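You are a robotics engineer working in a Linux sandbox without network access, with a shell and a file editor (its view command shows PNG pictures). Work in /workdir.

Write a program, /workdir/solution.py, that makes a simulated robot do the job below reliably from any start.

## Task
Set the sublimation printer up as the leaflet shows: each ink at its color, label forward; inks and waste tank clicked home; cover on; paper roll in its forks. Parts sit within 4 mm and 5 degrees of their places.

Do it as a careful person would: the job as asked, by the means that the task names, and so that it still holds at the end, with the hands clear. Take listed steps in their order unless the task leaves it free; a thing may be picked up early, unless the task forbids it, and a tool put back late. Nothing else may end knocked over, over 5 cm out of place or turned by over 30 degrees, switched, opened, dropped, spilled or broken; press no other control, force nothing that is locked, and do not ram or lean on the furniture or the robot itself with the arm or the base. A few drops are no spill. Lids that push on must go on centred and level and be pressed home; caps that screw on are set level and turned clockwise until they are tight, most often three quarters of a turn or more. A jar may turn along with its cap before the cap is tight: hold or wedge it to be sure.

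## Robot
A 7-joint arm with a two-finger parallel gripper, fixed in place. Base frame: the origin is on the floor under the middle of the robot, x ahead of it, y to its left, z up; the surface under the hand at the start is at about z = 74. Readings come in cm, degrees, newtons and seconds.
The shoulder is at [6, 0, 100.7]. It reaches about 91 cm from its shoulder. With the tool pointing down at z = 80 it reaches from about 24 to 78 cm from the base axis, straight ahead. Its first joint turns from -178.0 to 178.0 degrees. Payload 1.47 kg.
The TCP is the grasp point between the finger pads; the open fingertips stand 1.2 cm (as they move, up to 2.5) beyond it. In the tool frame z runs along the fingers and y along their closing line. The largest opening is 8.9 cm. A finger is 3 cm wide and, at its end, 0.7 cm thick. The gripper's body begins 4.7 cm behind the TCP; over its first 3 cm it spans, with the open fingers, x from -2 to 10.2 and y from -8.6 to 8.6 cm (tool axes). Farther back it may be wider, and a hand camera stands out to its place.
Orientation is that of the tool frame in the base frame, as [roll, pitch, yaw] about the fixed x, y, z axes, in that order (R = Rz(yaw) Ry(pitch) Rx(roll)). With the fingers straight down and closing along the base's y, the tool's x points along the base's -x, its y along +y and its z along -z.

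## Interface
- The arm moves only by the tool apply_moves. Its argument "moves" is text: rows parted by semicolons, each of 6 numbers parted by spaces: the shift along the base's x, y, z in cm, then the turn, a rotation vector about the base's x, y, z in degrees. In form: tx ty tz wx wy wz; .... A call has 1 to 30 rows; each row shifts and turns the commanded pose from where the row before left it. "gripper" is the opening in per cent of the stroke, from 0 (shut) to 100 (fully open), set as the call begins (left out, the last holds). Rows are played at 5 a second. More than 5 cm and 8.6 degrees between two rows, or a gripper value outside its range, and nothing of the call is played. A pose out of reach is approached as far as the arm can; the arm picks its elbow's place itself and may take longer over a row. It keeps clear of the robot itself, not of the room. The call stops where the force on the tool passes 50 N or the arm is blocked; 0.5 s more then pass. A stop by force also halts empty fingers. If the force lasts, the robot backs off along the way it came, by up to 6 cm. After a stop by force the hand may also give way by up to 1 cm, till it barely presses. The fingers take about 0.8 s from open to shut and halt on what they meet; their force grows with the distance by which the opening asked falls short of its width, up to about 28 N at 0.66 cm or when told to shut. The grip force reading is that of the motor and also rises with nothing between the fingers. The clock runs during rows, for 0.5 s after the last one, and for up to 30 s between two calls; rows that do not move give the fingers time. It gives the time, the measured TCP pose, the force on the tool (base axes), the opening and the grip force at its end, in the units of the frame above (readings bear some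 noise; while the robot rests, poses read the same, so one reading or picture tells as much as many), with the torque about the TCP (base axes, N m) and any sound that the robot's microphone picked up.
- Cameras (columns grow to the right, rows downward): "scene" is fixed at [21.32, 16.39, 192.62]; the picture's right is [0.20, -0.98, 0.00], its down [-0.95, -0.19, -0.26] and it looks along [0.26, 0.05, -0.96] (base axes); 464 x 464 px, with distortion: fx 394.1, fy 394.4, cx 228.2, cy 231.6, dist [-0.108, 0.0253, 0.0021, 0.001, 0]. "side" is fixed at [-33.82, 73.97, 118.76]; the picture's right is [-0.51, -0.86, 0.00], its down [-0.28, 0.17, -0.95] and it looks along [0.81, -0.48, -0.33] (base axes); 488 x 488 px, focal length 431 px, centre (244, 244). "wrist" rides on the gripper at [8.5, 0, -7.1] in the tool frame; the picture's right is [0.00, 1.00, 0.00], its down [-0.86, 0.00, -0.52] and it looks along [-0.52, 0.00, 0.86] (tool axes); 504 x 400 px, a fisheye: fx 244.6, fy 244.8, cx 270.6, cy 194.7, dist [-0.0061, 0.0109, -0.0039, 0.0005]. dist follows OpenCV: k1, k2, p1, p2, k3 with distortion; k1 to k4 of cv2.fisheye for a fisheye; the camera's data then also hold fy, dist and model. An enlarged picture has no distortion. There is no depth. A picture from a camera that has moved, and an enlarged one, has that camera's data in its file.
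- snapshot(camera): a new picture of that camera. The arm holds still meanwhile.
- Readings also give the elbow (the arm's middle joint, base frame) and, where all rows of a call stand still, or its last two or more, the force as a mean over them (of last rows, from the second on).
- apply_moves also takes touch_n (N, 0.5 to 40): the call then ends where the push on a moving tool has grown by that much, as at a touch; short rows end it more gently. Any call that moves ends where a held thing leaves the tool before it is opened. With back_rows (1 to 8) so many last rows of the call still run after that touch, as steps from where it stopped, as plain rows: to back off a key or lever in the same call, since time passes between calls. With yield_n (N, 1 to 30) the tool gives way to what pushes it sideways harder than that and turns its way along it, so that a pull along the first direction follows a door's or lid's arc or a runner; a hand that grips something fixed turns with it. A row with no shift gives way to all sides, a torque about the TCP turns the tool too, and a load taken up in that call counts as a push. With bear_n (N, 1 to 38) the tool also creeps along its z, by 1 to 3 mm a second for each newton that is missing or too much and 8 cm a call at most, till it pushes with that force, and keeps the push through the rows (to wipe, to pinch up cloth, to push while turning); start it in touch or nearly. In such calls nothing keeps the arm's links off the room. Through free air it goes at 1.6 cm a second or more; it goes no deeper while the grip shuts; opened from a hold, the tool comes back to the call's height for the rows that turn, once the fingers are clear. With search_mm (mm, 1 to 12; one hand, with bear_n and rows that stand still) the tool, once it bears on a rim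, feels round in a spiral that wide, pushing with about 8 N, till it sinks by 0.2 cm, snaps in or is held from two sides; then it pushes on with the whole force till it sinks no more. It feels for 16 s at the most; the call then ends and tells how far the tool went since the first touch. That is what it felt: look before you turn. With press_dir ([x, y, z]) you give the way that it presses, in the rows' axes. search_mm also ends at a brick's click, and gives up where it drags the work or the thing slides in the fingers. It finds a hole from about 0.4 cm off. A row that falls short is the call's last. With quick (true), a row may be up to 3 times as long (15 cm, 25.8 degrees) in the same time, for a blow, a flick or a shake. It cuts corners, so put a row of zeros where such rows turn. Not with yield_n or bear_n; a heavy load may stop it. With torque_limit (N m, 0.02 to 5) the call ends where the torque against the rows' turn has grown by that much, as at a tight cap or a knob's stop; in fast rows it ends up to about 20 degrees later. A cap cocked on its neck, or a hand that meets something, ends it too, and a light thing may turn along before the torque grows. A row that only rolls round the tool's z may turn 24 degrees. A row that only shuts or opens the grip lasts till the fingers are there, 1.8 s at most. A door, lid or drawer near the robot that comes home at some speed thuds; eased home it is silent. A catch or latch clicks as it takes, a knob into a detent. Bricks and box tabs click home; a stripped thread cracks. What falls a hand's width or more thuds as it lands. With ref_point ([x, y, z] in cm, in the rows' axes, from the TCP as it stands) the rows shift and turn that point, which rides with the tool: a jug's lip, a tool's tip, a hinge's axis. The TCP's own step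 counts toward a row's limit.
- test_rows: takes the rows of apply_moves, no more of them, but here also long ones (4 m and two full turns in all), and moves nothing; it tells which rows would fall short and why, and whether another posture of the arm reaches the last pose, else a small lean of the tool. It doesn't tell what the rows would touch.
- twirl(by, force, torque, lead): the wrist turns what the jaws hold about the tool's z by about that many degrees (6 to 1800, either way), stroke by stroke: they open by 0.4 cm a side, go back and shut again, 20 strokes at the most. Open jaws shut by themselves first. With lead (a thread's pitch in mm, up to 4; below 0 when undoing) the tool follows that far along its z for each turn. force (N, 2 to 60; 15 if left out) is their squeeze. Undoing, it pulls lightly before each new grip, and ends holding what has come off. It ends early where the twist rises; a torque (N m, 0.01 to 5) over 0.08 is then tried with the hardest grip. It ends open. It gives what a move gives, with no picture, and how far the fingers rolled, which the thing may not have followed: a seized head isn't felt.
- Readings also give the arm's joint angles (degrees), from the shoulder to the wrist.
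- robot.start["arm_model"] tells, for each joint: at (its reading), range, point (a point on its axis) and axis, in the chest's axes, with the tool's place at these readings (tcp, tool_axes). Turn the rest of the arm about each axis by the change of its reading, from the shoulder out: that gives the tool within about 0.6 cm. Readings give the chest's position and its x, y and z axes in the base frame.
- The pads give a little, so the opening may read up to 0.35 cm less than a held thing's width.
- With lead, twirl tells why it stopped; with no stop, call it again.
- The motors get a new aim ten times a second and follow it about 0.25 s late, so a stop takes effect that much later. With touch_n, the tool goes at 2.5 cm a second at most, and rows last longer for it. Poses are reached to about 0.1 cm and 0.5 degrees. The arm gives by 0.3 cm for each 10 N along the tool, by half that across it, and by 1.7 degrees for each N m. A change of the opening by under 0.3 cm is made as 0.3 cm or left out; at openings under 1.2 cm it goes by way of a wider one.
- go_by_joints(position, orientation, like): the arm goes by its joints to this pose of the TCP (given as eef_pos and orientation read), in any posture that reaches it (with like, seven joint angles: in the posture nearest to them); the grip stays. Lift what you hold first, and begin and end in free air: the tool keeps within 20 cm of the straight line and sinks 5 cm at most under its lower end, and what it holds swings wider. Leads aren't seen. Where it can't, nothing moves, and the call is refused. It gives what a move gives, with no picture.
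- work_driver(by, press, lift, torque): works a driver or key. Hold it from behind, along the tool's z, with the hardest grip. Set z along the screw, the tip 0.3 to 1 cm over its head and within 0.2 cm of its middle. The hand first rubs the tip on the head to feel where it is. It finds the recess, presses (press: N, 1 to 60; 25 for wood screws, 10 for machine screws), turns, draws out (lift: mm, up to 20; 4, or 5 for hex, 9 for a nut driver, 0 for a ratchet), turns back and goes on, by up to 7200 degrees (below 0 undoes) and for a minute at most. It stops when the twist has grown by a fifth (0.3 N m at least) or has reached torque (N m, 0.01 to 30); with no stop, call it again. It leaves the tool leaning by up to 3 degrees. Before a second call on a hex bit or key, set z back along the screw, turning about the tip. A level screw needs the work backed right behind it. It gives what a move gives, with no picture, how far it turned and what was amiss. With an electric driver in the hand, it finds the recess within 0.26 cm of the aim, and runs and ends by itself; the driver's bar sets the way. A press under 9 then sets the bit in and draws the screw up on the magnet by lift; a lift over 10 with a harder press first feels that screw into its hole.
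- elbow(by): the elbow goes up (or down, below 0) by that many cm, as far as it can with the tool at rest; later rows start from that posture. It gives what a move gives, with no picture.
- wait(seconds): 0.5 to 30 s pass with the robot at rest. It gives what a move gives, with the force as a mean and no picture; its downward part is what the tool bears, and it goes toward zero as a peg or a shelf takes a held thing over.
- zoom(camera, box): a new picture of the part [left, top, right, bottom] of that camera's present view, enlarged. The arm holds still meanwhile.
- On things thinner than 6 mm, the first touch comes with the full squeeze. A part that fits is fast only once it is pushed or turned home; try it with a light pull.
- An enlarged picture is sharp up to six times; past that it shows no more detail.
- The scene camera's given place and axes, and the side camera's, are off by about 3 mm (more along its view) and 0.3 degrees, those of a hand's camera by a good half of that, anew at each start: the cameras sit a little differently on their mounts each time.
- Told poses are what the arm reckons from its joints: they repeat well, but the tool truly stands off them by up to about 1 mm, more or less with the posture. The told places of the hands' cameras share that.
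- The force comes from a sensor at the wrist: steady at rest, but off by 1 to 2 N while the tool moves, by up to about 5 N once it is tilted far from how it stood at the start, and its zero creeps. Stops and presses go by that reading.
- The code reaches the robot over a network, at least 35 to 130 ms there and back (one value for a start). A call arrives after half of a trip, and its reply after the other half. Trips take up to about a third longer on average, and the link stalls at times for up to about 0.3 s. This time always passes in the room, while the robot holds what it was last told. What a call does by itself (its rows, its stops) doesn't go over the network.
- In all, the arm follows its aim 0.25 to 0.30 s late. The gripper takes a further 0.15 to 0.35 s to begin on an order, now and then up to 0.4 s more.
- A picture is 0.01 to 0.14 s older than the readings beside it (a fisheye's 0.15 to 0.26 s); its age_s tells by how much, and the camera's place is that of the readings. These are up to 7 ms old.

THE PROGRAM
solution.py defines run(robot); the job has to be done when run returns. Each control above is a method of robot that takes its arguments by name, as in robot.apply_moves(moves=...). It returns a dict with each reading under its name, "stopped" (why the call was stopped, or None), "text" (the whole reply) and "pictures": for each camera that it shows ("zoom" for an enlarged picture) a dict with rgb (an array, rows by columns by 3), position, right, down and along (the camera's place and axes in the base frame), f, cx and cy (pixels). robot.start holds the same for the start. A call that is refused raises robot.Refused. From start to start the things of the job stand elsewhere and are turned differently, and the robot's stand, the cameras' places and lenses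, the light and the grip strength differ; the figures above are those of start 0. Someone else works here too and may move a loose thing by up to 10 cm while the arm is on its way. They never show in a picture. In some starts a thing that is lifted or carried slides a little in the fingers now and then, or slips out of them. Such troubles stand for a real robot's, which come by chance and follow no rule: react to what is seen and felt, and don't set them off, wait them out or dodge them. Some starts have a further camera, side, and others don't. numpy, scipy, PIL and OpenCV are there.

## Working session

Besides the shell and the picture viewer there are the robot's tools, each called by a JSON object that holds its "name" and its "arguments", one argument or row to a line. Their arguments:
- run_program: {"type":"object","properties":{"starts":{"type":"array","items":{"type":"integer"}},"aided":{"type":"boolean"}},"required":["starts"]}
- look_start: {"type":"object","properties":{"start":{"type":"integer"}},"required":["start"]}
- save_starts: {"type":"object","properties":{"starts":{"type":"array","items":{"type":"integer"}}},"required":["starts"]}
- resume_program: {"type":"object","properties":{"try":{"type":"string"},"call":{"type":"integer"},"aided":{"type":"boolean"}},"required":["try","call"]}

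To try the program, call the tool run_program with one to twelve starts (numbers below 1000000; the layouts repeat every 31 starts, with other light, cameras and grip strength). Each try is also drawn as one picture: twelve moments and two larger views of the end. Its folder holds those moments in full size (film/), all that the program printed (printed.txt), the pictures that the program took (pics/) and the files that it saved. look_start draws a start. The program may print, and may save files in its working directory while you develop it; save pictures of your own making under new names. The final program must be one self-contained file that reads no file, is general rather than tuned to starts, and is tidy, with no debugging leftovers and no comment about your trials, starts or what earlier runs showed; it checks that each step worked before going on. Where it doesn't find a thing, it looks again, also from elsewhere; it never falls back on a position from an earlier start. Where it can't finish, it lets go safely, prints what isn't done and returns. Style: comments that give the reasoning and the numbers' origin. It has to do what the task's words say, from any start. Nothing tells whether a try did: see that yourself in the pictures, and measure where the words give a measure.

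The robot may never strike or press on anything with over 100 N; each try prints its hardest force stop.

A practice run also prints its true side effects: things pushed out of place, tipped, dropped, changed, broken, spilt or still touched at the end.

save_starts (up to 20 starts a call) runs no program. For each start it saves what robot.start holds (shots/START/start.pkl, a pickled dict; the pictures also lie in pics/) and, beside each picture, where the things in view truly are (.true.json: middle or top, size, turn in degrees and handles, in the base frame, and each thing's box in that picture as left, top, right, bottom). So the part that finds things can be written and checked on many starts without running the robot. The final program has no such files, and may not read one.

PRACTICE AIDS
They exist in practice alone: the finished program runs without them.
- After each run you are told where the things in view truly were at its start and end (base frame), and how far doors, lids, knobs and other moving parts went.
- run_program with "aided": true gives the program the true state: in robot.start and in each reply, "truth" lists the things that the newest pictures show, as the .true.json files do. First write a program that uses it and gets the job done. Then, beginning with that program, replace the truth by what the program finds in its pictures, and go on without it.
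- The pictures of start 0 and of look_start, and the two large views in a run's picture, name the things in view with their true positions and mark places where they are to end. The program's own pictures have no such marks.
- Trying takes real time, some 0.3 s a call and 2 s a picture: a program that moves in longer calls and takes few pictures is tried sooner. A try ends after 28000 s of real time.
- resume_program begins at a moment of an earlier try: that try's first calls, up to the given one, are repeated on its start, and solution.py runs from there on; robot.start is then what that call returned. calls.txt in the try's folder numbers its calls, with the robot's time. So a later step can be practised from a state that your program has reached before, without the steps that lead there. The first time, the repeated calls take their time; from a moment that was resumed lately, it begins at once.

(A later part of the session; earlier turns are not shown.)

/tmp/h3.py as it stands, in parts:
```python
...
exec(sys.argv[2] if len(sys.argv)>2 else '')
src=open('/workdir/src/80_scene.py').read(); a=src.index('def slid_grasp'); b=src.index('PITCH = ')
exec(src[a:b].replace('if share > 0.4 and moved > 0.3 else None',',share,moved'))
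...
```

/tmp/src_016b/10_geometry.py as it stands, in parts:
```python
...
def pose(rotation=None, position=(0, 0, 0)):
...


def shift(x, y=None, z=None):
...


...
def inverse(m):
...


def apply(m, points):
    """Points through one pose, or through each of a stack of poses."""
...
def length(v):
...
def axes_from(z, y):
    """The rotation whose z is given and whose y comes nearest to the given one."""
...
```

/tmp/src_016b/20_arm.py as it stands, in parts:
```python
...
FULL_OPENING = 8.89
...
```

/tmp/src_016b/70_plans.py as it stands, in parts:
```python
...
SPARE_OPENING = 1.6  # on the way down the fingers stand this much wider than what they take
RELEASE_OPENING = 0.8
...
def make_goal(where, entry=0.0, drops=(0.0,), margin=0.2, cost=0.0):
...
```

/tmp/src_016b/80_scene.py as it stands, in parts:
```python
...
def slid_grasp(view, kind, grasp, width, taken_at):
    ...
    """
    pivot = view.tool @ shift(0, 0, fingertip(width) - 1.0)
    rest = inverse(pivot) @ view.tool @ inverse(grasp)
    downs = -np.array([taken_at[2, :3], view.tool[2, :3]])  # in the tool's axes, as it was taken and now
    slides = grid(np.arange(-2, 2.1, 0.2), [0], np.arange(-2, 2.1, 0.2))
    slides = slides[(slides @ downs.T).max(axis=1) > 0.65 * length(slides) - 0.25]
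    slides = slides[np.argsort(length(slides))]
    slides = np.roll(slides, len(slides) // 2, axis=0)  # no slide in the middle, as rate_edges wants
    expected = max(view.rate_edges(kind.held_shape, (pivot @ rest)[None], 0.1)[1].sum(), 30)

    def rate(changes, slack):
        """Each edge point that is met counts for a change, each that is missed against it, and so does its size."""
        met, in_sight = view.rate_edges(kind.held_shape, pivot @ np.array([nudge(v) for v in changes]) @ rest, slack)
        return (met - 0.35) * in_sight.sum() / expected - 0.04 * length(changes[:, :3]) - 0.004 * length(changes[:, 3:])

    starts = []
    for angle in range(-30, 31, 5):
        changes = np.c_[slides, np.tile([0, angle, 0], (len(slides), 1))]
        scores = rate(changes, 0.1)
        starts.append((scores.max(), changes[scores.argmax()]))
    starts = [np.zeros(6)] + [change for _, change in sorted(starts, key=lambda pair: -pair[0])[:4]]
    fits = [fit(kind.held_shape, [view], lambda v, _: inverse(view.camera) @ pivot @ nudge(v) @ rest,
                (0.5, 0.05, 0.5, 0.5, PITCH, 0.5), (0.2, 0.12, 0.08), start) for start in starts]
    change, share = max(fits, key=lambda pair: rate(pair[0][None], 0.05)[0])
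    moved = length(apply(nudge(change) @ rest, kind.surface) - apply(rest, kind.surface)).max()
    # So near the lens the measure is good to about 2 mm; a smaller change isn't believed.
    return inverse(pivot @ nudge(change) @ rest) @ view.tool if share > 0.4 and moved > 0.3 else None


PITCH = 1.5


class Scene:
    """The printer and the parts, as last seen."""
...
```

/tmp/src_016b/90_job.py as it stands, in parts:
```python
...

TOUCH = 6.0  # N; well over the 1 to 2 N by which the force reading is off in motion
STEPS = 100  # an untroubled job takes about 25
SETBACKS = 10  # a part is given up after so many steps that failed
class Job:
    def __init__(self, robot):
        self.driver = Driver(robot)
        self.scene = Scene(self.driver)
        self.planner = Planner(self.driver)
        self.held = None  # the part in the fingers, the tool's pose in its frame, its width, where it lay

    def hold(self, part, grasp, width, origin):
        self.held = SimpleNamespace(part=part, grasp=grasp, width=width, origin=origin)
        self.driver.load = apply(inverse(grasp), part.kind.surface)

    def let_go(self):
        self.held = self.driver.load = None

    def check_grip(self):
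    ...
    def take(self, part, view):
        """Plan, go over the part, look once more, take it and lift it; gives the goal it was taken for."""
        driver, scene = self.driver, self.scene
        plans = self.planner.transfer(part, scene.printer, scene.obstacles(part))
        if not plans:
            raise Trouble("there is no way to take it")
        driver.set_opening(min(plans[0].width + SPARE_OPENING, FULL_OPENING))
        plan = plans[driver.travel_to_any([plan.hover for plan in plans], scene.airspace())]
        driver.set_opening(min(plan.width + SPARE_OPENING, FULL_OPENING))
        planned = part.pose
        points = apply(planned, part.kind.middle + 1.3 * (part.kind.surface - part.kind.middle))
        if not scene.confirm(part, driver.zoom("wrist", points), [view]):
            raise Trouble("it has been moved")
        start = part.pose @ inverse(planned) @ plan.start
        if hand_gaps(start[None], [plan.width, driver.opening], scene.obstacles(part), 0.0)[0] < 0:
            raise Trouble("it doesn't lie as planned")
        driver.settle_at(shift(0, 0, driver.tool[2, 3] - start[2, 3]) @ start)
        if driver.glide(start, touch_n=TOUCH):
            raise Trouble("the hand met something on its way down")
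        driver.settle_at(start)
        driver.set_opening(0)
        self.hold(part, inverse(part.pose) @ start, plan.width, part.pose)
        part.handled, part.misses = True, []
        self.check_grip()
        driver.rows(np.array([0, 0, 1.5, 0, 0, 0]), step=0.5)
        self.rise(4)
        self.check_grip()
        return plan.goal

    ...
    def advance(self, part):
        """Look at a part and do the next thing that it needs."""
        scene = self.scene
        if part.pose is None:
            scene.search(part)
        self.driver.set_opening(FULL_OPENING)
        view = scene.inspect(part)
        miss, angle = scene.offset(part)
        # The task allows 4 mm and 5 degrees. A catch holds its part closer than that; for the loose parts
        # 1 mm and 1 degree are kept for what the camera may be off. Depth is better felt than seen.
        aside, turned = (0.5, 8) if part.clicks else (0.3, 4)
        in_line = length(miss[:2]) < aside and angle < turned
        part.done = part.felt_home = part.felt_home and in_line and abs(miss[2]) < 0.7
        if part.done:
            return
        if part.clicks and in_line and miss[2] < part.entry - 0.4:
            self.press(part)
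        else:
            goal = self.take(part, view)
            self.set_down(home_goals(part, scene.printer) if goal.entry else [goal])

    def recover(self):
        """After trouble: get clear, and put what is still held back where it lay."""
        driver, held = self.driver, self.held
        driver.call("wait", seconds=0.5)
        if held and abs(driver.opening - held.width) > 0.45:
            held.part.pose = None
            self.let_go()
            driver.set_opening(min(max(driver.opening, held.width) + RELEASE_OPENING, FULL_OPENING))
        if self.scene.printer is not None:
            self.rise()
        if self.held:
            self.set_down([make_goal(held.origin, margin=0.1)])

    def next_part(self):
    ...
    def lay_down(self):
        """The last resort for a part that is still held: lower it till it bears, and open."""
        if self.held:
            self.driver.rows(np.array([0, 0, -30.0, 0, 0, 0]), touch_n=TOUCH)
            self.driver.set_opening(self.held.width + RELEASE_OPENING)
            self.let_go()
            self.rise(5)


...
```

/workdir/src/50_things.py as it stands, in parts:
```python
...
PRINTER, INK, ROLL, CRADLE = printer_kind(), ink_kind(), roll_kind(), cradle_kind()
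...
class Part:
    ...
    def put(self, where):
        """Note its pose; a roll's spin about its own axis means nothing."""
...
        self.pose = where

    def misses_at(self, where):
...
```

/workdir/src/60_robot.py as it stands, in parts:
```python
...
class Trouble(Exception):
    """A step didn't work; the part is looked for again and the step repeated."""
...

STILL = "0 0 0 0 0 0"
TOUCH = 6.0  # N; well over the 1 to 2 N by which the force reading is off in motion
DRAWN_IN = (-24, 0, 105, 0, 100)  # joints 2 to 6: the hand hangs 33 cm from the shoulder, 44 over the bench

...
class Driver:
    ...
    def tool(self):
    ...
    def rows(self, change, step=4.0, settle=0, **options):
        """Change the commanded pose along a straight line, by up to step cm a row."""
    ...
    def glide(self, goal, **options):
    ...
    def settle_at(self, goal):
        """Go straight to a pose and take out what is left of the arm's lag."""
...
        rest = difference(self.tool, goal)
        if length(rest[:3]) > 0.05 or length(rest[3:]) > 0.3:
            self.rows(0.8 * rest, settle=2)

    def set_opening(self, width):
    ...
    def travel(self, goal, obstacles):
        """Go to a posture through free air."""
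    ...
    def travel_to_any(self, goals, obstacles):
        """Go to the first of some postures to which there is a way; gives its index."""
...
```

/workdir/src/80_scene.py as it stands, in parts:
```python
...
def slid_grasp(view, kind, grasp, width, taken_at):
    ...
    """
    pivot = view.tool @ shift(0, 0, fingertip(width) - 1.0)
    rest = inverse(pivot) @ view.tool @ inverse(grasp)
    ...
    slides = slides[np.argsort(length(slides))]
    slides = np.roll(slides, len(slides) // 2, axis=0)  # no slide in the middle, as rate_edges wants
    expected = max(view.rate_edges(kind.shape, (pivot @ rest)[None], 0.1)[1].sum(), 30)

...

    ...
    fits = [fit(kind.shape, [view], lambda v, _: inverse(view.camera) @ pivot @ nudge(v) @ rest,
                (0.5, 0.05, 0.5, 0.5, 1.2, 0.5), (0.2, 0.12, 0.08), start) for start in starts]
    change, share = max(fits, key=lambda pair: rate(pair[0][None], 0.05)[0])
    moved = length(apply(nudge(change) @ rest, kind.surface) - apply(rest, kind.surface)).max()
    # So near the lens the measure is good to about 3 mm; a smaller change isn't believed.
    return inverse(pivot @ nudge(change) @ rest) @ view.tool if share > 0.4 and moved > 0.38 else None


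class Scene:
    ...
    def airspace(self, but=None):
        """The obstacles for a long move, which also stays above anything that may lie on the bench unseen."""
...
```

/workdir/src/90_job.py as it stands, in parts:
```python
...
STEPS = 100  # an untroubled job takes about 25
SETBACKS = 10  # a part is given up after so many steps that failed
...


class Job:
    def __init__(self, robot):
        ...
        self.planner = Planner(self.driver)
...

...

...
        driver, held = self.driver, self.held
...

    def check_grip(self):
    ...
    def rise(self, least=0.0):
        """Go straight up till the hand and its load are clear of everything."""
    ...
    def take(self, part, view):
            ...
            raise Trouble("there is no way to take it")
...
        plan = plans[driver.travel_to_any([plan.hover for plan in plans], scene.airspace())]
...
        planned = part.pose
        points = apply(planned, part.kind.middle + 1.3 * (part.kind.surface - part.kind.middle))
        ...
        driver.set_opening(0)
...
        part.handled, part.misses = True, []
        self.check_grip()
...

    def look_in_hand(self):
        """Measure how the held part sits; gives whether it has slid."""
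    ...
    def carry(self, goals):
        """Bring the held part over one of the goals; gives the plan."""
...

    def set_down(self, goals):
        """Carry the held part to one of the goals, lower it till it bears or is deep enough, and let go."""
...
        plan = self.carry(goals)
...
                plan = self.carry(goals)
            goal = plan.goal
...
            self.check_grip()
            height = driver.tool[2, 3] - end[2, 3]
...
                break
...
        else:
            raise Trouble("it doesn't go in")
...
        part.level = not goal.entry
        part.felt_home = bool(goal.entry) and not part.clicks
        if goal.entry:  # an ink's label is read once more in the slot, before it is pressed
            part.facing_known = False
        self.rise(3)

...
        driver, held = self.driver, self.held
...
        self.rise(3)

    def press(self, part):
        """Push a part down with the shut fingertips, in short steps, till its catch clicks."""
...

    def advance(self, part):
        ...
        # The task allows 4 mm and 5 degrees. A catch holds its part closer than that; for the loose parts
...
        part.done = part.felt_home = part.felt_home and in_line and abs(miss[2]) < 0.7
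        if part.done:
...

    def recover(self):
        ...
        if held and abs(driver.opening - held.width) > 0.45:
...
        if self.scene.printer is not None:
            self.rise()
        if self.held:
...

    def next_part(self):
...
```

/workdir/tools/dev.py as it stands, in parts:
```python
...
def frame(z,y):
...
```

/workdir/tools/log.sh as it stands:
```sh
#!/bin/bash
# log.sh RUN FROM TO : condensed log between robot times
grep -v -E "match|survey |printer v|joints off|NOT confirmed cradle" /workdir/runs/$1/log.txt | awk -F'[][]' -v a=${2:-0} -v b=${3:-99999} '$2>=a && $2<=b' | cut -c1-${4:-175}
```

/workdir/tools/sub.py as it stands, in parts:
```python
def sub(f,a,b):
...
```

```bash
cd /workdir && cp -r src /tmp/src_016b && cat > /tmp/e6.py <<'EOF'
exec(open('tools/sub.py').read())
sub('90','''TOUCH = 6.0  # N; well over the 1 to 2 N by which the force reading is off in motion
''','')
sub('60','''STILL = "0 0 0 0 0 0"
''','''STILL = "0 0 0 0 0 0"
TOUCH = 6.0  # N; well over the 1 to 2 N by which the force reading is off in motion
''')
sub('60','''        self.glide(goal, settle=2)
        rest''','''        if self.glide(goal, settle=2, touch_n=TOUCH):
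            raise Trouble("the hand met something")
        rest''')
sub('90','''SETBACKS = 10  # a part is given up after so many steps that failed
''','''SETBACKS = 10  # a part is given up after so many steps that failed
# Where a part lands on a rim, it is tried again at these offsets, across and along the fingers' closing
# line. The pads fix it along that line, so it is more likely off across it.
TRIES = ((0, 0), (0.3, 0), (-0.3, 0), (0, 0.25), (0, -0.25), (0.6, 0), (-0.6, 0))
''')
sub('90','''        self.held = None  # the part in the fingers, the tool's pose in its frame, its width, where it lay

    def hold(self, part, grasp, width, origin):
        self.held = SimpleNamespace(part=part, grasp=grasp, width=width, origin=origin)
        self.driver.load = apply(inverse(grasp), part.kind.surface)

    def let_go(self):
        self.held = self.driver.load = None
''','''        self.held = None  # the part in the fingers, how it is held and where it was taken

    def hold(self, grasp):
        """Note the tool's pose in the held part's frame."""
        self.held.grasp = grasp
        self.driver.load = apply(inverse(grasp), self.held.part.kind.surface)

    def let_go(self, where):
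        """Open the fingers a little, and note where the part is left (None: it has to be looked for)."""
        driver, held = self.driver, self.held
        self.held = driver.load = None
        held.part.put(where)
        driver.set_opening(max(driver.opening, held.width) + RELEASE_OPENING)
''')
sub('90','''        plan = plans[driver.travel_to_any([plan.hover for plan in plans], scene.airspace())]
''','''        plan = plans[driver.travel_to_any([plan.hover for plan in plans], scene.airspace())]
''')
sub('90','''        driver.set_opening(min(plans[0].width + SPARE_OPENING, FULL_OPENING))
''','''        driver.set_opening(plans[0].width + SPARE_OPENING)
''')
sub('90','''        driver.set_opening(min(plan.width + SPARE_OPENING, FULL_OPENING))
''','''        driver.set_opening(plan.width + SPARE_OPENING)
''')
sub('90','''        self.hold(part, inverse(part.pose) @ start, plan.width, part.pose)
''','''        self.held = SimpleNamespace(part=part, width=plan.width, start=start, hover=plan.hover)
        self.hold(inverse(part.pose) @ start)
''')
s=open('src/90_job.py').read()
a=s.index('    def set_down(self, goals):'); b=s.index('    def press(self, part):')
s=s[:a]+'''    def set_down(self, goals):
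        """Carry the held part to one of the goals, lower it till it bears or is deep enough, and let go."""
        driver, held, part = self.driver, self.held, self.held.part
        plan = self.carry(goals)
        for across, along in TRIES:
            if self.look_in_hand():
                plan = self.carry(goals)
            goal = plan.goal
            end = goal.pose @ held.grasp
            end = shift(across * np.cross(Z, end[:3, 1]) + along * end[:3, 1]) @ end
            driver.settle_at(shift(0, 0, goal.entry + 1.4) @ end)
            # Where it is to rest on something, aim lower, so that the touch ends the move.
            driver.glide(shift(0, 0, plan.drop or -0.8) @ end, touch_n=TOUCH, step=0.25)
            self.check_grip()
            height = driver.tool[2, 3] - end[2, 3]
            # A part that clicks is caught by its slot once it is 1 cm in; the others must reach their seat.
            if not goal.entry or height < max(plan.drop + 0.45, goal.entry - 1.0 if part.clicks else 0):
                break
            driver.rows(np.array([0, 0, goal.entry + 2.5 - height, 0, 0, 0]), step=1.0)
        else:
            raise Trouble("it doesn't go in")
        self.let_go(shift(0, 0, height if plan.drop else 0) @ goal.pose)
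        part.level = not goal.entry
        part.felt_home = bool(goal.entry) and not part.clicks
        if goal.entry:  # an ink's label is read once more in the slot, before it is pressed
            part.facing_known = False
        self.rise(3)

    def put_back(self):
        """Set the held part down where it was taken, by the way it came."""
        driver, held = self.driver, self.held
        driver.travel(held.hover, self.scene.airspace(held.part))
        driver.settle_at(shift(0, 0, driver.tool[2, 3] - held.start[2, 3]) @ held.start)
        driver.glide(shift(0, 0, -0.5) @ held.start, touch_n=TOUCH, step=0.4)
        self.let_go(held.part.pose)
        self.rise(3)

'''+s[b:]
open('src/90_job.py','w').write(s)
sub('90','''        # 1 mm and 1 degree are kept for what the camera may be off. Depth is better felt than seen.
        aside, turned = (0.5, 8) if part.clicks else (0.3, 4)
        in_line = length(miss[:2]) < aside and angle < turned
        part.done''','''        # 0.7 mm and 1 degree are kept for what the camera may be off.
        in_line = length(miss[:2]) < 0.8 and angle < 8 if part.clicks else length(miss) < 0.33 and angle < 4
        part.done''')
sub('90','''            held.part.pose = None
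            self.let_go()
            driver.set_opening(min(max(driver.opening, held.width) + RELEASE_OPENING, FULL_OPENING))
''','''            self.let_go(None)
''')
sub('90','''            self.set_down([make_goal(held.origin, margin=0.1)])
''','''            self.put_back()
''')
sub('90','''            self.driver.set_opening(self.held.width + RELEASE_OPENING)
            self.let_go()
''','''            self.let_go(None)
''')
sub('50','''        """Note its pose; a roll's spin about its own axis means nothing."""
        self.pose = where if self.kind is not ROLL else pose(
            axes_from(np.cross(where[:3, 0], np.cross(Z, where[:3, 0])), np.cross(Z, where[:3, 0])), where[:3, 3])
''','''        """Note its pose; a roll's spin about its own axis means nothing."""
        if where is not None and self.kind is ROLL:
            sideways = np.cross(Z, where[:3, 0])
            where = pose(axes_from(np.cross(where[:3, 0], sideways), sideways), where[:3, 3])
        self.pose = where
''')
sub('50','''        self.held_shape = shape
''','')
s=open('src/80_scene.py').read()
s=s.replace('kind.held_shape','kind.shape').replace('0.5, PITCH, 0.5','0.5, 1.2, 0.5').replace('''PITCH = 1.5


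''','').replace('moved > 0.3 ','moved > 0.38 ').replace('good to about 2 mm; a smaller','good to about 3 mm; a smaller')
open('src/80_scene.py','w').write(s)
EOF
python /tmp/e6.py && tools/build.sh && cat /tmp/h3.py
```

```text
1837 solution.py
exec(open('/workdir/tools/hand_data.py').read())
exec(sys.argv[2] if len(sys.argv)>2 else '')
src=open('/workdir/src/80_scene.py').read(); a=src.index('def slid_grasp'); b=src.index('PITCH = ')
exec(src[a:b].replace('if share > 0.4 and moved > 0.3 else None',',share,moved'))
out=[];txt=[]
for c in CASES:
    if c.kname!=sys.argv[1] or c.k>1 or (c.kname=='INK' and (c.k==0 or abs(c.width-5)>.1 or lean(c.t0)<20)): continue
    v=load_view(c.rec); v.tool=c.tool; K=globals()[c.kname]
    g,share,moved=slid_grasp(v,K,c.g0,c.width,c.t0); d=c.g0@inverse(g); sx=np.sign(c.g0[0,0]) if K is INK else 1
    p=difference(inverse(c.g0),inverse(g))[4]
    out.append((d[0,3]*sx,d[2,3],p,moved)); txt.append(f"{c.run[13-4:]:>3}/{c.n:<3}k{c.k} x{d[0,3]*sx:5.2f} z{d[2,3]:5.2f} p{p:5.1f} sh{share:.2f} m{moved:.2f}")
for i in range(0,len(txt),4): print(' | '.join(txt[i:i+4]))
o=np.array(out); m=(np.abs(o[:,0])<.45)&(np.abs(o[:,1])<.28); print(m.sum(),'mean',o[m].mean(0),'sd',o[m].std(0))
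```

```bash
cd /workdir && sed -i "s/b=src.index('PITCH = ')/b=src.index('class Scene')/; s/moved > 0.3 else/moved > 0.38 else/" /tmp/h3.py && (timeout 500 python /tmp/h3.py TANK > /tmp/t1.txt & timeout 500 python /tmp/h3.py ROLL > /tmp/t2.txt; wait; cat /tmp/t1.txt /tmp/t2.txt)
```

```text
  1/67 k0 x 0.13 z 0.02 p -0.4 sh0.97 m0.14 |   1/68 k1 x 0.12 z 0.04 p -0.4 sh0.98 m0.13 |   4/122k0 x 0.05 z 0.01 p -0.8 sh0.97 m0.15 |   4/132k0 x-0.08 z-0.01 p -0.1 sh0.92 m0.12
  4/133k1 x-0.03 z 0.04 p -0.4 sh0.97 m0.10 |   9/59 k0 x-0.03 z-0.03 p -0.7 sh0.95 m0.08 |   9/60 k1 x-0.02 z-0.09 p -0.2 sh0.95 m0.11 |  10/46 k0 x-0.10 z 0.07 p -1.0 sh0.97 m0.15
 10/47 k1 x-0.10 z 0.05 p -0.9 sh0.95 m0.14 |  13/85 k0 x 0.07 z 0.04 p -0.5 sh0.94 m0.11 |  13/86 k1 x 0.07 z 0.02 p -0.4 sh0.94 m0.10 |   2/60 k0 x 0.09 z-0.05 p -0.3 sh0.96 m0.11
  2/61 k1 x 0.10 z-0.10 p -0.1 sh1.00 m0.14 |   3/68 k0 x 0.07 z 0.03 p -0.5 sh0.98 m0.10 |   3/69 k1 x 0.05 z-0.03 p -0.3 sh1.00 m0.08
15 mean [ 0.03  0.   -0.46  0.12] sd [0.08 0.05 0.26 0.02]
  1/73 k0 x-0.07 z 0.15 p  0.5 sh0.98 m0.29 |   1/74 k1 x-0.06 z 0.21 p -0.0 sh0.93 m0.23 |   4/138k0 x-0.15 z 0.07 p -0.3 sh0.88 m0.23 |   4/139k1 x-0.09 z-0.12 p -0.5 sh0.88 m0.25
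  9/65 k0 x-0.10 z-0.05 p  0.4 sh0.87 m0.18 |   9/66 k1 x-0.08 z-0.04 p -0.1 sh0.92 m0.12 |  10/52 k0 x 0.08 z-0.19 p  0.1 sh0.95 m0.23 |  10/53 k1 x 0.03 z-0.05 p -0.3 sh0.92 m0.12
 13/91 k0 x 0.04 z-0.07 p -0.1 sh1.00 m0.11 |  13/92 k1 x 0.01 z-0.06 p -0.0 sh1.00 m0.09 |   2/66 k0 x 0.00 z-0.09 p  0.2 sh0.94 m0.15 |   2/67 k1 x 0.02 z-0.18 p  0.5 sh0.92 m0.32
  3/74 k0 x-0.01 z 0.01 p  0.1 sh0.92 m0.05 |   3/75 k1 x 0.01 z 0.04 p -0.0 sh0.92 m0.04
14 mean [-0.03 -0.03  0.03  0.17] sd [0.06 0.11 0.28 0.08]
```

```bash
cd /workdir && grep -h "^\[[0-9]*\] printer \[" runs/016*13/log.txt | head -2; ls runs | tail -8; ls shots | tr '\n' ' '; (nohup python tools/plan_test.py $(seq 0 2 30) > /tmp/p_even.txt 2>&1 &); (nohup python tools/plan_test.py $(seq 1 2 30) > /tmp/p_odd.txt 2>&1 &)
```

```text
[33] printer [ 51.08  24.26  74.02  -0.05   0.04 -44.87] mount [-0.08 -0.02 -0.1   0.05 -0.09 -0.12] ['black ink', 'cyan ink', 'magenta ink', 'yellow ink']
015_start4
015_start9
016_start10
016_start11
016_start13
016_start2
016_start3
016_start7
0 1 10 11 12 13 14 15 16 17 18 19 2 20 21 22 23 24 25 26 27 28 29 3 30 4 5 6 7 8 9 
```

{"name": "run_program", "arguments": {
  "starts": [7,15,26,8,0,6]
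}}

```text
start 7: the program ran to its end; ended at 939 s after 691 calls; force stops 0; side effects: none; picture: runs/017_start7/film.png
truly, at the start (base frame, cm): ink bay cover middle [34.3, 51.1, 76.9], turned -138.0 degrees; transfer paper roll middle [82.5, 7.8, 77.7], turned 43.0 degrees; waste ink tank middle [54.7, -3.3, 76.9], turned -97.0 degrees; black ink cartridge middle [25.2, 41.1, 75.1], turned 142.0 degrees; cyan ink cartridge middle [17.7, 50.6, 75.1], turned -79.0 degrees; magenta ink cartridge middle [28.8, 62.6, 75.1], turned -110.0 degrees; yellow ink cartridge middle [21.6, 29.5, 75.1], turned 39.0 degrees; sublimation printer middle [47.6, 27.8, 81.8], turned -45.0 degrees
truly, at the end (base frame, cm): ink bay cover middle [34.3, 51.1, 76.9], turned -138.0 degrees; transfer paper roll middle [82.5, 7.8, 77.7], turned 43.0 degrees; waste ink tank middle [54.7, -3.3, 76.9], turned -97.0 degrees; black ink cartridge middle [34.1, 33.9, 85.1], turned -45.0 degrees; cyan ink cartridge middle [36.3, 31.7, 85.0], turned -45.0 degrees; magenta ink cartridge middle [38.4, 29.6, 85.0], turned -45.0 degrees; yellow ink cartridge middle [40.5, 27.5, 85.1], turned -45.0 degrees
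magenta ink: stopped in row 4: the held thing left the tool; the commanded pose is now the measured one
magenta ink: stopped in row 3: the held thing left the tool; the commanded pose is now the measured one
magenta ink: stopped in row 3: the held thing left the tool; the commanded pose is now the measured one
magenta ink: the held thing left the tool; the commanded pose is now the measured one
magenta ink: it isn't where it was
magenta ink: it isn't where it was
magenta ink: it isn't where it was
magenta ink: it isn't to be seen
magenta ink: it isn't to be seen
magenta ink: it isn't to be seen
Not done: magenta ink, cover, waste tank, paper roll

start 15: the program ran to its end; ended at 812 s after 535 calls; force stops 0; side effects: none; picture: runs/017_start15/film.png
truly, at the start (base frame, cm): ink bay cover middle [38.7, 71.3, 76.9], turned -76.0 degrees; transfer paper roll middle [65.8, 17.2, 76.8], turned -148.0 degrees; waste ink tank middle [46.3, 9.9, 76.9], turned -132.0 degrees; black ink cartridge middle [11.7, 52.7, 75.1], turned 109.0 degrees; cyan ink cartridge middle [27.0, 30.7, 75.1], turned -97.0 degrees; magenta ink cartridge middle [21.2, 57.1, 75.1], turned -60.0 degrees; yellow ink cartridge middle [31.4, 54.4, 75.1], turned -105.0 degrees
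truly, at the end (base frame, cm): ink bay cover middle [37.3, 37.8, 87.7], turned -45.0 degrees; transfer paper roll middle [52.7, 40.0, 88.2], turned -45.0 degrees; waste ink tank middle [52.8, 22.3, 84.4], turned -45.0 degrees; black ink cartridge middle [34.2, 40.9, 85.0], turned -44.0 degrees; cyan ink cartridge middle [36.3, 38.8, 85.1], turned -45.0 degrees; magenta ink cartridge middle [38.4, 36.7, 85.0], turned -45.0 degrees; yellow ink cartridge middle [40.5, 34.6, 85.0], turned -45.0 degrees
black ink: it isn't in the fingers
The printer is set up.

start 26: the program ran to its end; ended at 624 s after 373 calls; force stops 0; side effects: none; picture: runs/017_start26/film.png
truly, at the start (base frame, cm): ink bay cover middle [63.0, 13.7, 76.9], turned 74.0 degrees; transfer paper roll middle [54.2, -58.9, 77.7], turned -4.0 degrees; waste ink tank middle [40.5, -47.8, 76.9], turned 141.0 degrees; black ink cartridge middle [30.6, -11.6, 75.1], turned -163.0 degrees; cyan ink cartridge middle [48.8, 7.0, 75.1], turned -112.0 degrees; magenta ink cartridge middle [32.7, 6.3, 75.1], turned -112.0 degrees; yellow ink cartridge middle [45.0, 17.1, 75.1], turned 59.0 degrees; small photo panel middle [48.3, 50.2, 75.8], turned -89.0 degrees
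truly, at the end (base frame, cm): ink bay cover middle [63.0, 13.7, 76.9], turned 74.0 degrees; transfer paper roll middle [54.2, -58.9, 77.7], turned -4.0 degrees; waste ink tank middle [40.5, -47.8, 76.9], turned 141.0 degrees; black ink cartridge middle [30.6, -11.6, 75.1], turned -163.0 degrees; cyan ink cartridge middle [43.1, -8.2, 85.1], turned -90.0 degrees; magenta ink cartridge middle [43.1, -11.2, 85.0], turned -90.0 degrees; yellow ink cartridge middle [43.1, -14.2, 85.0], turned -90.0 degrees
black ink: it isn't where it was
black ink: it isn't where it was
black ink: it isn't where it was
magenta ink: the held thing left the tool; the commanded pose is now the measured one
black ink: it isn't where it was
black ink: it isn't where it was
black ink: it isn't where it was
black ink: it isn't where it was
black ink: it isn't where it was
black ink: it isn't where it was
black ink: it isn't where it was
Not done: black ink, cover, waste tank, paper roll

start 8: the program ran to its end; ended at 1081 s after 850 calls; force stops 0; side effects: pr cyan on the floor; picture: runs/017_start8/film.png
truly, at the start (base frame, cm): ink bay cover middle [46.8, 59.2, 76.9], turned -28.0 degrees; transfer paper roll middle [89.6, 7.2, 77.7], turned 63.0 degrees; waste ink tank middle [67.2, 1.4, 76.9], turned 59.0 degrees; black ink cartridge middle [29.2, 36.6, 75.1], turned -53.0 degrees; cyan ink cartridge middle [25.4, 49.1, 75.1], turned 161.0 degrees; magenta ink cartridge middle [37.1, 52.6, 75.1], turned 116.0 degrees; yellow ink cartridge middle [42.2, 23.1, 75.1], turned -2.0 degrees; sublimation printer middle [58.2, 31.3, 81.8], turned -45.0 degrees
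truly, at the end (base frame, cm): ink bay cover middle [46.8, 59.2, 76.9], turned -28.0 degrees; transfer paper roll middle [89.6, 7.2, 77.7], turned 63.0 degrees; waste ink tank middle [67.2, 1.4, 76.9], turned 59.0 degrees; black ink cartridge middle [44.7, 37.4, 85.0], turned -45.0 degrees; cyan ink cartridge middle [58.2, 47.7, 1.1], turned -38.0 degrees; magenta ink cartridge middle [49.0, 33.2, 85.0], turned -45.0 degrees; yellow ink cartridge middle [51.1, 31.0, 85.0], turned -45.0 degrees
cyan ink: the held thing left the tool; the commanded pose is now the measured one
cyan ink: it isn't to be seen
cyan ink: it isn't to be seen
magenta ink: stopped in row 4: the held thing left the tool; the commanded pose is now the measured one
cyan ink: it isn't to be seen
cyan ink: it isn't to be seen
cyan ink: it isn't to be seen
cyan ink: it isn't to be seen
cyan ink: it isn't to be seen
cyan ink: it isn't to be seen
cyan ink: it isn't to be seen
Not done: cyan ink, cover, waste tank, paper roll

start 0: the program ran to its end; ended at 797 s after 506 calls; force stops 0; side effects: none; picture: runs/017_start0/film.png
truly, at the start (base frame, cm): ink bay cover middle [38.6, 59.6, 76.9], turned -84.0 degrees; transfer paper roll middle [62.7, 5.4, 76.8], turned 36.0 degrees; waste ink tank middle [82.5, -1.0, 76.9], turned -116.0 degrees; black ink cartridge middle [24.4, 49.9, 75.1], turned 142.0 degrees; cyan ink cartridge middle [30.3, 18.0, 75.1], turned -127.0 degrees; magenta ink cartridge middle [24.6, 25.8, 75.1], turned -1.0 degrees; yellow ink cartridge middle [38.5, 11.8, 75.1], turned -120.0 degrees; sublimation printer middle [47.6, 27.8, 81.8], turned -45.0 degrees
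truly, at the end (base frame, cm): ink bay cover middle [37.3, 30.6, 87.7], turned -45.0 degrees; transfer paper roll middle [52.6, 33.0, 88.2], turned 135.0 degrees; waste ink tank middle [52.7, 15.3, 84.4], turned 135.0 degrees; black ink cartridge middle [34.1, 33.9, 85.1], turned -45.0 degrees; cyan ink cartridge middle [36.3, 31.7, 85.0], turned -45.0 degrees; magenta ink cartridge middle [38.4, 29.6, 85.0], turned -45.0 degrees; yellow ink cartridge middle [40.5, 27.5, 85.0], turned -45.0 degrees
The printer is set up.

start 6: the program ran to its end; ended at 1024 s after 631 calls; force stops 0; side effects: none; picture: runs/017_start6/film.png
truly, at the start (base frame, cm): ink bay cover middle [24.7, 54.2, 76.9], turned -146.0 degrees; transfer paper roll middle [57.5, 12.8, 76.8], turned 45.0 degrees; waste ink tank middle [25.4, 25.3, 76.9], turned -116.0 degrees; black ink cartridge middle [5.3, 54.3, 75.1], turned 23.0 degrees; cyan ink cartridge middle [28.4, 74.4, 75.1], turned -143.0 degrees; magenta ink cartridge middle [14.2, 35.7, 75.1], turned -131.0 degrees; yellow ink cartridge middle [8.6, 45.1, 75.1], turned -125.0 degrees; sublimation printer middle [40.5, 34.9, 81.8], turned -45.0 degrees
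truly, at the end (base frame, cm): ink bay cover middle [24.7, 54.2, 76.9], turned -146.0 degrees; transfer paper roll middle [57.5, 12.8, 76.8], turned 45.0 degrees; waste ink tank middle [25.4, 25.3, 76.9], turned -116.0 degrees; black ink cartridge middle [27.1, 40.9, 85.0], turned 135.0 degrees; cyan ink cartridge middle [29.2, 38.8, 85.0], turned -46.0 degrees; magenta ink cartridge middle [31.3, 36.7, 85.0], turned -45.0 degrees; yellow ink cartridge middle [33.4, 34.6, 85.0], turned -45.0 degrees
black ink: it doesn't go in
black ink: it doesn't go in
black ink: its label can't be read from here
black ink: it isn't where it was
black ink: it isn't where it was
black ink: it isn't where it was
black ink: it isn't where it was
black ink: its label can't be read from here
black ink: it isn't where it was
black ink: its label can't be read from here
Not done: black ink, cover, waste tank, paper roll
```

```bash
cd /workdir; cat /tmp/p_even.txt /tmp/p_odd.txt | sort -n; tools/log.sh 017_start7 0 700 150 | head -150
```

```text
0 bla [1.1 w5.0 0/0] [2.8 w5.0 45/45] 17s cya [5.9 w5.0 15/15] [2.8 w5.0 45/45] 9s mag [3.0 w5.0 15/15] [3.0 w5.0 45/45] 18s yel [2.9 w5.0 15/15] [3.0 w5.0 45/45] 19s cov [1.8 w1.3 0/0] 38s was [4.4 w5.0 30/30 d1.4] 22s pap [1.8 w5.0 33/30] 21s
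1 bla [2.9 w5.0 45/45] 5s cya [3.0 w5.0 15/15] [2.8 w5.0 45/45] 11s mag [3.0 w5.0 45/45] 1s yel [4.8 w5.0 60/30] 11s cov [1.7 w1.3 0/0] 10s was [1.4 w1.4 0/0] 13s pap [1.7 w5.0 33/30] 9s
2 bla [1.3 w5.0 0/0] [2.7 w5.0 45/45] 32s cya [3.0 w5.0 30/30] [2.7 w5.0 45/45] 20s mag [3.2 w5.0 45/45] 3s yel [4.3 w5.0 60/30] 2s cov [1.7 w1.3 0/0] 11s was [1.5 w1.4 0/0] 8s pap [1.8 w5.0 33/30] 8s
3 bla [2.2 w5.0 15/15] [2.7 w5.0 45/45] 63s cya [2.4 w5.0 15/15] [2.9 w5.0 45/45] 37s mag [1.2 w5.0 0/0] [2.7 w5.0 45/45] 16s yel [1.4 w5.0 0/0] [2.7 w5.0 45/45] 20s cov [1.6 w1.3 0/0] 9s was [2.0 w1.4 0/0] 9s pap [1.7 w5.0 30/30] 8s
4 bla [3.1 w5.0 45/45] 4s cya [1.6 w5.0 0/0] [2.9 w5.0 45/45] 12s mag [2.0 w7.0 0/0] [2.9 w5.0 45/45] 12s yel [4.7 w5.0 30/60 d2.7] 32s cov [2.2 w1.3 0/0] 15s was [2.8 w5.0 0/0 d1.4] 8s pap [2.5 w5.0 41/30] 12s
5 bla [1.3 w5.0 0/0] [3.1 w5.0 60/30] 17s cya [3.2 w7.0 15/15] [3.1 w5.0 45/45] 8s mag NONE 118s yel [3.5 w5.0 45/45] 3s cov [1.9 w1.3 0/0] 7s was [1.7 w1.4 0/0] 6s pap NONE 1s
6 bla [1.1 w5.0 0/0] [3.0 w5.0 45/45] 21s cya [2.1 w5.0 30/30] [2.8 w5.0 45/45] 17s mag [2.4 w7.0 15/15] [2.7 w5.0 45/45] 20s yel [3.4 w5.0 45/45] 2s cov [1.6 w1.3 0/0] 2s was [5.3 w1.4 0/0] 91s pap [1.8 w5.0 33/30] 8s
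7 bla [1.0 w5.0 0/0] [2.7 w5.0 45/45] 13s cya [1.2 w5.0 0/0] [2.7 w5.0 45/45] 17s mag [1.3 w5.0 0/0] [2.8 w5.0 45/45] 14s yel [2.8 w7.0 30/30] [2.8 w5.0 45/45] 14s cov [1.7 w1.3 0/0] 3s was [1.3 w1.4 0/0] 5s pap [1.6 w5.0 30/30] 7s
8 bla [3.0 w5.0 45/45] 2s cya [2.7 w5.0 45/45] 2s mag [1.1 w5.0 0/0] [2.8 w5.0 45/45] 18s yel [1.4 w5.0 0/0] [3.0 w5.0 45/45] 15s cov [3.0 w6.8 15/15] 6s was [1.4 w1.4 0/0] 6s pap [2.1 w5.0 41/33] 8s
9 bla [3.8 w5.0 45/45] 2s cya [1.5 w5.0 15/15] [2.7 w5.0 45/45] 22s mag [5.8 w5.0 15/15] [2.9 w5.0 45/45] 20s yel [4.1 w5.0 45/45] 2s cov [1.8 w1.3 0/0] 6s was [2.5 w5.0 0/0 d1.4] 6s pap [1.7 w5.0 30/30] 6s
10 bla [2.9 w5.0 45/45] 9s cya [5.0 w5.0 0/0] [3.0 w5.0 45/45] 22s mag [3.5 w5.0 45/45] 1s yel [3.1 w5.0 45/45] 1s cov [1.9 w1.3 0/0] 4s was [1.7 w1.4 0/0] 5s pap [1.8 w5.0 30/30] 5s
11 bla [3.6 w5.0 45/45] 2s cya [1.1 w5.0 0/0] [2.8 w5.0 45/45] 12s mag NONE 103s yel [3.1 w5.0 45/45] 1s cov [1.5 w1.3 0/0] 4s was [1.3 w1.4 0/0] 8s pap [1.7 w5.0 30/33] 6s
12 bla [1.0 w5.0 0/0] [2.8 w5.0 45/45] 16s cya [2.7 w7.0 15/15] [2.8 w5.0 45/45] 15s mag [3.2 w5.0 45/45] 2s yel [3.4 w5.0 45/45] 1s cov [1.5 w1.3 0/0] 4s was [1.6 w1.4 0/0] 3s pap [1.9 w5.0 33/15] 1s
14 bla [1.3 w5.0 0/0] [2.9 w5.0 45/45] 13s cya [5.8 w5.0 45/45] 15s mag [1.7 w5.0 15/15] [3.1 w5.0 45/45] 21s yel [3.2 w5.0 45/45] 1s cov [2.3 w6.8 15/15] 4s was [1.6 w1.4 0/0] 4s pap [2.3 w5.0 33/33] 4s
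16 bla [3.3 w5.0 45/45] 3s cya [3.2 w5.0 45/45] 1s mag [2.4 w7.0 0/0] [2.8 w5.0 45/45] 22s yel [4.5 w5.0 30/60 d2.7] 29s cov [2.0 w1.3 0/0] 4s was [1.8 w1.4 0/0] 4s pap [1.7 w5.0 33/30] 5s
17 bla [4.8 w5.0 15/15] [3.4 w5.0 45/45] 24s cya [3.5 w5.0 45/45] 1s mag [4.1 w5.0 45/45] 1s yel [1.4 w5.0 0/0] [3.0 w5.0 45/45] 13s cov [2.0 w1.3 0/0] 4s was [1.6 w1.4 0/0] 6s pap [1.7 w5.0 30/30] 18s
18 bla [2.5 w7.0 0/0] [2.9 w5.0 45/45] 30s cya [1.3 w5.0 0/0] [2.9 w5.0 45/45] 20s mag [1.3 w5.0 0/0] [2.9 w5.0 45/45] 28s yel [4.5 w5.0 30/60 d2.7] 16s cov [1.6 w1.3 0/0] 9s was [2.6 w5.0 0/0] 8s pap [1.7 w5.0 30/30] 15s
19 bla [2.2 w5.0 0/0] [2.9 w5.0 45/45] 27s cya [4.7 w5.0 0/0] [3.0 w5.0 45/45] 11s mag [4.3 w5.0 60/30] 2s yel [1.4 w5.0 0/0] [2.9 w5.0 45/45] 31s cov [3.5 w6.8 15/15] 8s was [1.7 w1.4 0/0] 4s pap [3.2 w5.0 0/0 U] 14s
20 bla [1.3 w5.0 0/0] [2.9 w5.0 45/45] 22s cya [3.1 w5.0 45/45] 4s mag [4.1 w5.0 60/30] 4s yel [4.8 w7.0 0/0] [2.9 w5.0 45/45] 33s cov [1.8 w1.3 0/0] 6s was [2.3 w1.4 15/15] 6s pap [2.3 w5.0 41/30] 10s
21 bla [3.2 w5.0 45/45] 3s cya [2.9 w5.0 45/45] 1s mag [1.3 w5.0 0/0] [2.8 w5.0 45/45] 16s yel [5.3 w7.0 60/60] [3.0 w5.0 45/45] 15s cov [1.6 w1.3 0/0] 6s was [2.6 w1.4 15/15] 9s pap [1.7 w5.0 30/30] 14s
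22 bla [5.7 w5.0 30/60 d2.3 U] 22s cya [3.1 w5.0 45/45] 2s mag [1.5 w5.0 0/0] [2.9 w5.0 45/45] 18s yel [3.8 w5.0 45/45] 4s cov [1.8 w1.3 0/0] 6s was [2.2 w1.4 15/15] 1s pap [3.0 w5.0 0/0 U] 7s
23 bla [3.0 w5.0 45/45] 4s cya [2.9 w7.0 0/0] [2.9 w5.0 45/45] 11s mag [3.6 w5.0 45/45] 4s yel [1.5 w5.0 0/0] [2.8 w5.0 45/45] 20s cov [1.7 w1.3 0/0] 17s was [1.3 w1.4 0/0] 10s pap [1.8 w5.0 33/33] 10s
24 bla [4.0 w5.0 60/30] 3s cya [1.5 w5.0 15/15] [2.7 w5.0 45/45] 13s mag [2.8 w5.0 45/45] 2s yel [2.9 w5.0 45/45] 2s cov [1.6 w1.3 0/0] 7s was [1.3 w1.4 0/0] 6s pap [3.2 w5.0 15/0 U] 6s
25 bla [4.3 w5.0 45/45] 5s cya [4.2 w5.0 60/30] 4s mag [1.2 w5.0 0/0] [2.8 w5.0 45/45] 24s yel NONE 111s cov [1.6 w1.3 0/0] 6s was [1.4 w1.4 0/0] 4s pap [3.2 w5.0 0/0 U] 7s
27 bla [2.0 w7.0 0/0] [2.9 w5.0 45/45] 13s cya [2.6 w5.0 0/0] [2.9 w5.0 45/45] 10s mag [3.1 w5.0 45/45] 2s yel [4.4 w5.0 30/60 d2.7] 15s cov [1.9 w1.3 0/0] 6s was [1.6 w1.4 0/0] 2s pap [1.7 w5.0 30/30] 8s
28 bla [4.2 w5.0 45/45] 3s cya [5.2 w7.0 0/0] [2.9 w5.0 45/45] 16s mag [3.1 w5.0 45/45] 1s yel [2.3 w5.0 15/15] [2.8 w5.0 45/45] 15s cov [1.9 w1.3 0/0] 5s was [1.6 w1.4 0/0] 7s pap [3.1 w5.0 0/0 U] 5s
29 bla [6.7 w7.0 45/45] [2.7 w5.0 45/45] 11s cya [2.8 w7.0 15/15] [2.7 w5.0 45/45] 10s mag [2.9 w5.0 30/30] [2.7 w5.0 45/45] 11s yel [3.4 w5.0 45/45] 1s cov [1.6 w1.3 0/0] 5s was [1.6 w1.4 0/0] 4s pap [1.8 w5.0 33/30] 4s
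30 bla [5.7 w5.0 15/15] [3.4 w5.0 45/45] 14s cya [4.4 w5.0 30/60 d2.7] 1s mag [3.3 w5.0 45/45] 1s yel [7.1 w5.0 15/15] [2.9 w5.0 45/45] 12s cov [2.2 w1.3 0/0] 6s was [1.9 w1.4 15/15] 10s pap [3.2 w5.0 0/0 U] 10s
[0] RECOVER 
[23] printer [ 47.55  27.84  73.75  -0.08  -0.03 -44.96] mount [ 0.12 -0.07 -0.12 -0.12  0.07  0.06] ['black ink', 'cyan ink', 'magenta ink', 'yellow 
[23] SURVEY
[26] ADVANCE black ink
[46]   label True x up
[46] TAKE black ink
[46] PLAN black ink 127 cost 4.5 w 5.0 lean 0/0 drop 0.0 [ 7.  -4.5 11.8 -1.   0.   0. ] [ 60.   8.   5. 131.  -1.  41. -77.] [ 26.   4.   2. 124.  -0
[81] SET_DOWN 
[90]   in hand v13 [ 0.07  0.01  0.64 -0.1  -0.38 -0.05] w 5.01
[96]     apply_moves z 88.19 F [-0.2 -0.6  0.6] w 5.01  stopped in row 8: the force on the tool 
[98] ADVANCE black ink
[102] TAKE black ink
[102] PLAN black ink 13 cost 2.7 w 5.0 lean 45/45 drop 1.9 home [ 51.   2.  -1. 126. -50.  67. 122.] [ 24.   6.   3. 123.  44.  74.  51.]
[124] SET_DOWN 
[130]   in hand v16 [-0.87  0.05  1.03 -0.3  -0.03  0.24] w 5.01
[141] ADVANCE black ink
[146]   label True [-14.31  -4.76   9.48   2.02   2.73  -1.84]
[146]   offset black ink [-0.3   0.32  1.87] 3.9 deg
[146] PRESS black ink
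[146]   offset black ink [-0.3   0.32  1.87] 3.9 deg
[156]     apply_moves z 92.60 F [-0.2  0.   0.6] w 0.00  stopped in row 7: the force on the tool 
[158]     apply_moves z 92.56 F [-3.3 -2.5 12. ] w 0.00  
[159]     apply_moves z 92.23 F [-1.5 -2.2 12.1] w 0.00  
[160]     apply_moves z 91.86 F [-1.3 -1.5 12.5] w 0.00  
[161]     apply_moves z 91.47 F [-1.3 -0.8 12.3] w 0.00  
[162]     apply_moves z 90.98 F [-0.9 -0.7 12.1] w 0.00 snap 
[164] ADVANCE black ink
[168]   offset black ink [ 0.22 -0.13  0.08] 1.3 deg
[168] ADVANCE cyan ink
[173]   label True x up
[173] TAKE cyan ink
[173] PLAN cyan ink 430 cost 4.4 w 5.0 lean 0/0 drop 0.0 [ 7.  -4.5 11.8 -1.   0.   0. ] [ 73.  18.   4. 116.  -2.  45. -23.] [  26.    4.    3.  124.
[204] SET_DOWN 
[211]   in hand v21 [0. 0. 0. 0. 0. 0.] w 5.01
[216]     apply_moves z 87.64 F [-0.6  0.3  0.6] w 5.01  stopped in row 9: the force on the tool 
[218] ADVANCE cyan ink
[222] TAKE cyan ink
[222] PLAN cyan ink 10 cost 2.9 w 5.0 lean 45/45 drop 1.9 home [ 51.   2.  -1. 126. -50.  67. 122.] [ 20.   5.   3. 118.  41.  81.  53.]
[247] SET_DOWN 
[252]   in hand v24 [0. 0. 0. 0. 0. 0.] w 5.01
[258]     apply_moves z 90.83 F [-0.2 -0.4  0.5] w 5.01  stopped in row 8: the force on the tool 
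[260]   in hand v25 [0. 0. 0. 0. 0. 0.] w 5.01
[264]     apply_moves z 90.82 F [-0.4 -0.5  0.2] w 5.01  stopped in row 8: the force on the tool 
[267]   in hand v26 [0. 0. 0. 0. 0. 0.] w 5.01
[273]     apply_moves z 89.10 F [-0.4 -0.3  0.6] w 5.01  stopped in row 14: the force on the tool
[276] ADVANCE cyan ink
[282]   label True [-11.2   -4.93   9.77   1.14   1.65  -1.82]
[282]   offset cyan ink [-0.27  0.21  2.17] 2.7 deg
[282] PRESS cyan ink
[282]   offset cyan ink [-0.27  0.21  2.17] 2.7 deg
[290]     apply_moves z 93.32 F [-0.3  0.4  0.8] w 0.00  stopped in row 5: the force on the tool 
[294]     apply_moves z 92.66 F [-1.3 -1.4  7.8] w 0.00  
[294]     apply_moves z 92.59 F [-1.7 -2.5 13.8] w 0.00  
[296]     apply_moves z 92.51 F [-1.8 -3.2 18.7] w 0.00  
[296]     apply_moves z 92.46 F [-2.8 -3.  24.1] w 0.00  
[297]     apply_moves z 91.57 F [-1.4  0.2 15.1] w 0.00  
[298]     apply_moves z 91.22 F [-1.1 -0.3 15.7] w 0.00  
[299]     apply_moves z 90.96 F [-1.6 -1.6 18.6] w 0.00 snap 
[302] ADVANCE cyan ink
[306]   offset cyan ink [ 0.    0.05 -0.23] 2.2 deg
[306] ADVANCE magenta ink
[312]   label True x up
[312] TAKE magenta ink
[312] PLAN magenta ink 474 cost 4.4 w 5.0 lean 0/0 drop 0.0 [ 3.5  6.  11.8 -1.   0.   0. ] [65. 47.  8. 70. -7. 64.  3.] [  36.   20.   -1.  102.    
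[341] >>> magenta ink: stopped in row 4: the held thing left the tool; the commanded pose is now the measured one
[341] RECOVER 
[344] SURVEY
[347] ADVANCE magenta ink
[356]   label True x up
[356] TAKE magenta ink
[356] PLAN magenta ink 465 cost 4.4 w 5.0 lean 0/0 drop 0.0 [ 3.5  6.  11.8 -1.   0.   0. ] [65. 47.  8. 69. -7. 64.  2.] [  36.   20.   -1.  102.    
[384] SET_DOWN 
[394]   in hand v40 [0. 0. 0. 0. 0. 0.] w 5.01
[398]     apply_moves z 87.67 F [0.1 0.1 0.6] w 5.01  stopped in row 9: the force on the tool 
[401] ADVANCE magenta ink
[405] TAKE magenta ink
[405] PLAN magenta ink 10 cost 2.9 w 5.0 lean 45/45 drop 1.9 home [ 54.  22.  -1. 100. -47.  73. 118.] [ 17.   7.   3. 115.  40.  83.  51.]
[431] >>> magenta ink: stopped in row 3: the held thing left the tool; the commanded pose is now the measured one
[431] RECOVER 
[434] SURVEY
[436] ADVANCE magenta ink
[449]   label True x up
[449] TAKE magenta ink
[449] PLAN magenta ink 10 cost 2.7 w 5.0 lean 45/45 drop 1.9 home [ 54.  22.  -1. 100. -47.  73. 118.] [ 17.   7.   3. 115.  40.  83.  51.]
[469] >>> magenta ink: stopped in row 3: the held thing left the tool; the commanded pose is now the measured one
[469] RECOVER 
[472] SURVEY
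[474] ADVANCE yellow ink
[485]   label True x up
[485] TAKE yellow ink
[485] PLAN yellow ink 181 cost 6.3 w 7.0 lean 30/30 drop 0.0 [ 7.  -4.5 11.8 -1.   0.   0. ] [ 76.  -3.   2. 138. -25.  68. -37.] [ 32.  29.   1.  88.
[522] SET_DOWN 
[528]   in hand v61 [0. 0. 0. 0. 0. 0.] w 6.99
[534]     apply_moves z 87.33 F [-0.2  0.3  0.9] w 6.99  stopped in row 9: the force on the tool 
[537] ADVANCE yellow ink
[540] TAKE yellow ink
[540] PLAN yellow ink 11 cost 3.0 w 5.0 lean 45/45 drop 1.9 home [ 51.   3.  -1. 125. -50.  67. 122.] [ 13.  12.   3. 114.  38.  82.  47.]
[565] SET_DOWN 
[571]   in hand v64 [ 0.59  0.02  0.3  -0.22  0.89  0.12] w 5.01
[577]     apply_moves z 89.69 F [-0.7 -0.8  0. ] w 5.01  stopped in row 14: the force on the tool
[580] ADVANCE yellow ink
[586]   label True [-5.21 -4.87  9.5   0.97  1.6  -1.82]
[586]   offset yellow ink [-0.32  0.27  1.89] 2.6 deg
[586] PRESS yellow ink
[586]   offset yellow ink [-0.32  0.27  1.89] 2.6 deg
[593]     apply_moves z 93.22 F [-0.4  0.1  0.2] w 0.00  stopped in row 5: the force on the tool 
[596]     apply_moves z 92.64 F [-2.9 -2.1 11.7] w 0.00  
[597]     apply_moves z 92.54 F [-2.4 -1.4 15.6] w 0.00  
[598]     apply_moves z 92.41 F [-2.6 -2.2 20.2] w 0.00  
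[599]     apply_moves z 91.76 F [-1.8 -0.6 15.3] w 0.00  
[600]     apply_moves z 91.40 F [-1.7  0.3 15.5] w 0.00  
[601]     apply_moves z 91.03 F [-1.9 -0.1 15.6] w 0.00 snap 
[603] ADVANCE yellow ink
[608]   offset yellow ink [ 0.01 -0.01 -0.14] 0.7 deg
[608] ADVANCE magenta ink
[612]   label True x up
[612] TAKE magenta ink
[612] PLAN magenta ink 4 cost 4.1 w 5.0 lean 30/60 drop 2.7 home [ 49.  16.   1. 104. -34.  64. 106.] [ 11.  13.   3. 111.  48.  95.  46.]
[632] SET_DOWN 
[634]     travel failed the held thing left the tool; the commanded pose is now the measured one [ 41.  16.   1.  95. -15.  77.  94.] [ 11.  13.   3. 
[634] >>> magenta ink: the held thing left the tool; the commanded pose is now the measured one
[634] RECOVER 
[636] SURVEY
[639] ADVANCE magenta ink
[652]   label True x up
[652] TAKE magenta ink
[652] PLAN magenta ink 1 cost 4.1 w 5.0 lean 30/60 drop 2.7 home [ 49.  20.   0.  97. -30.  74. 116.] [ 11.  13.   3. 111.  48.  95.  46.]
[671] SET_DOWN 
[677]   in hand v78 [0. 0. 0. 0. 0. 0.] w 5.01
[686] ADVANCE magenta ink
[691]   NOT confirmed magenta ink
[691] >>> magenta ink: it isn't where it was
[691] RECOVER 
[692] SURVEY
[695] ADVANCE magenta ink
```

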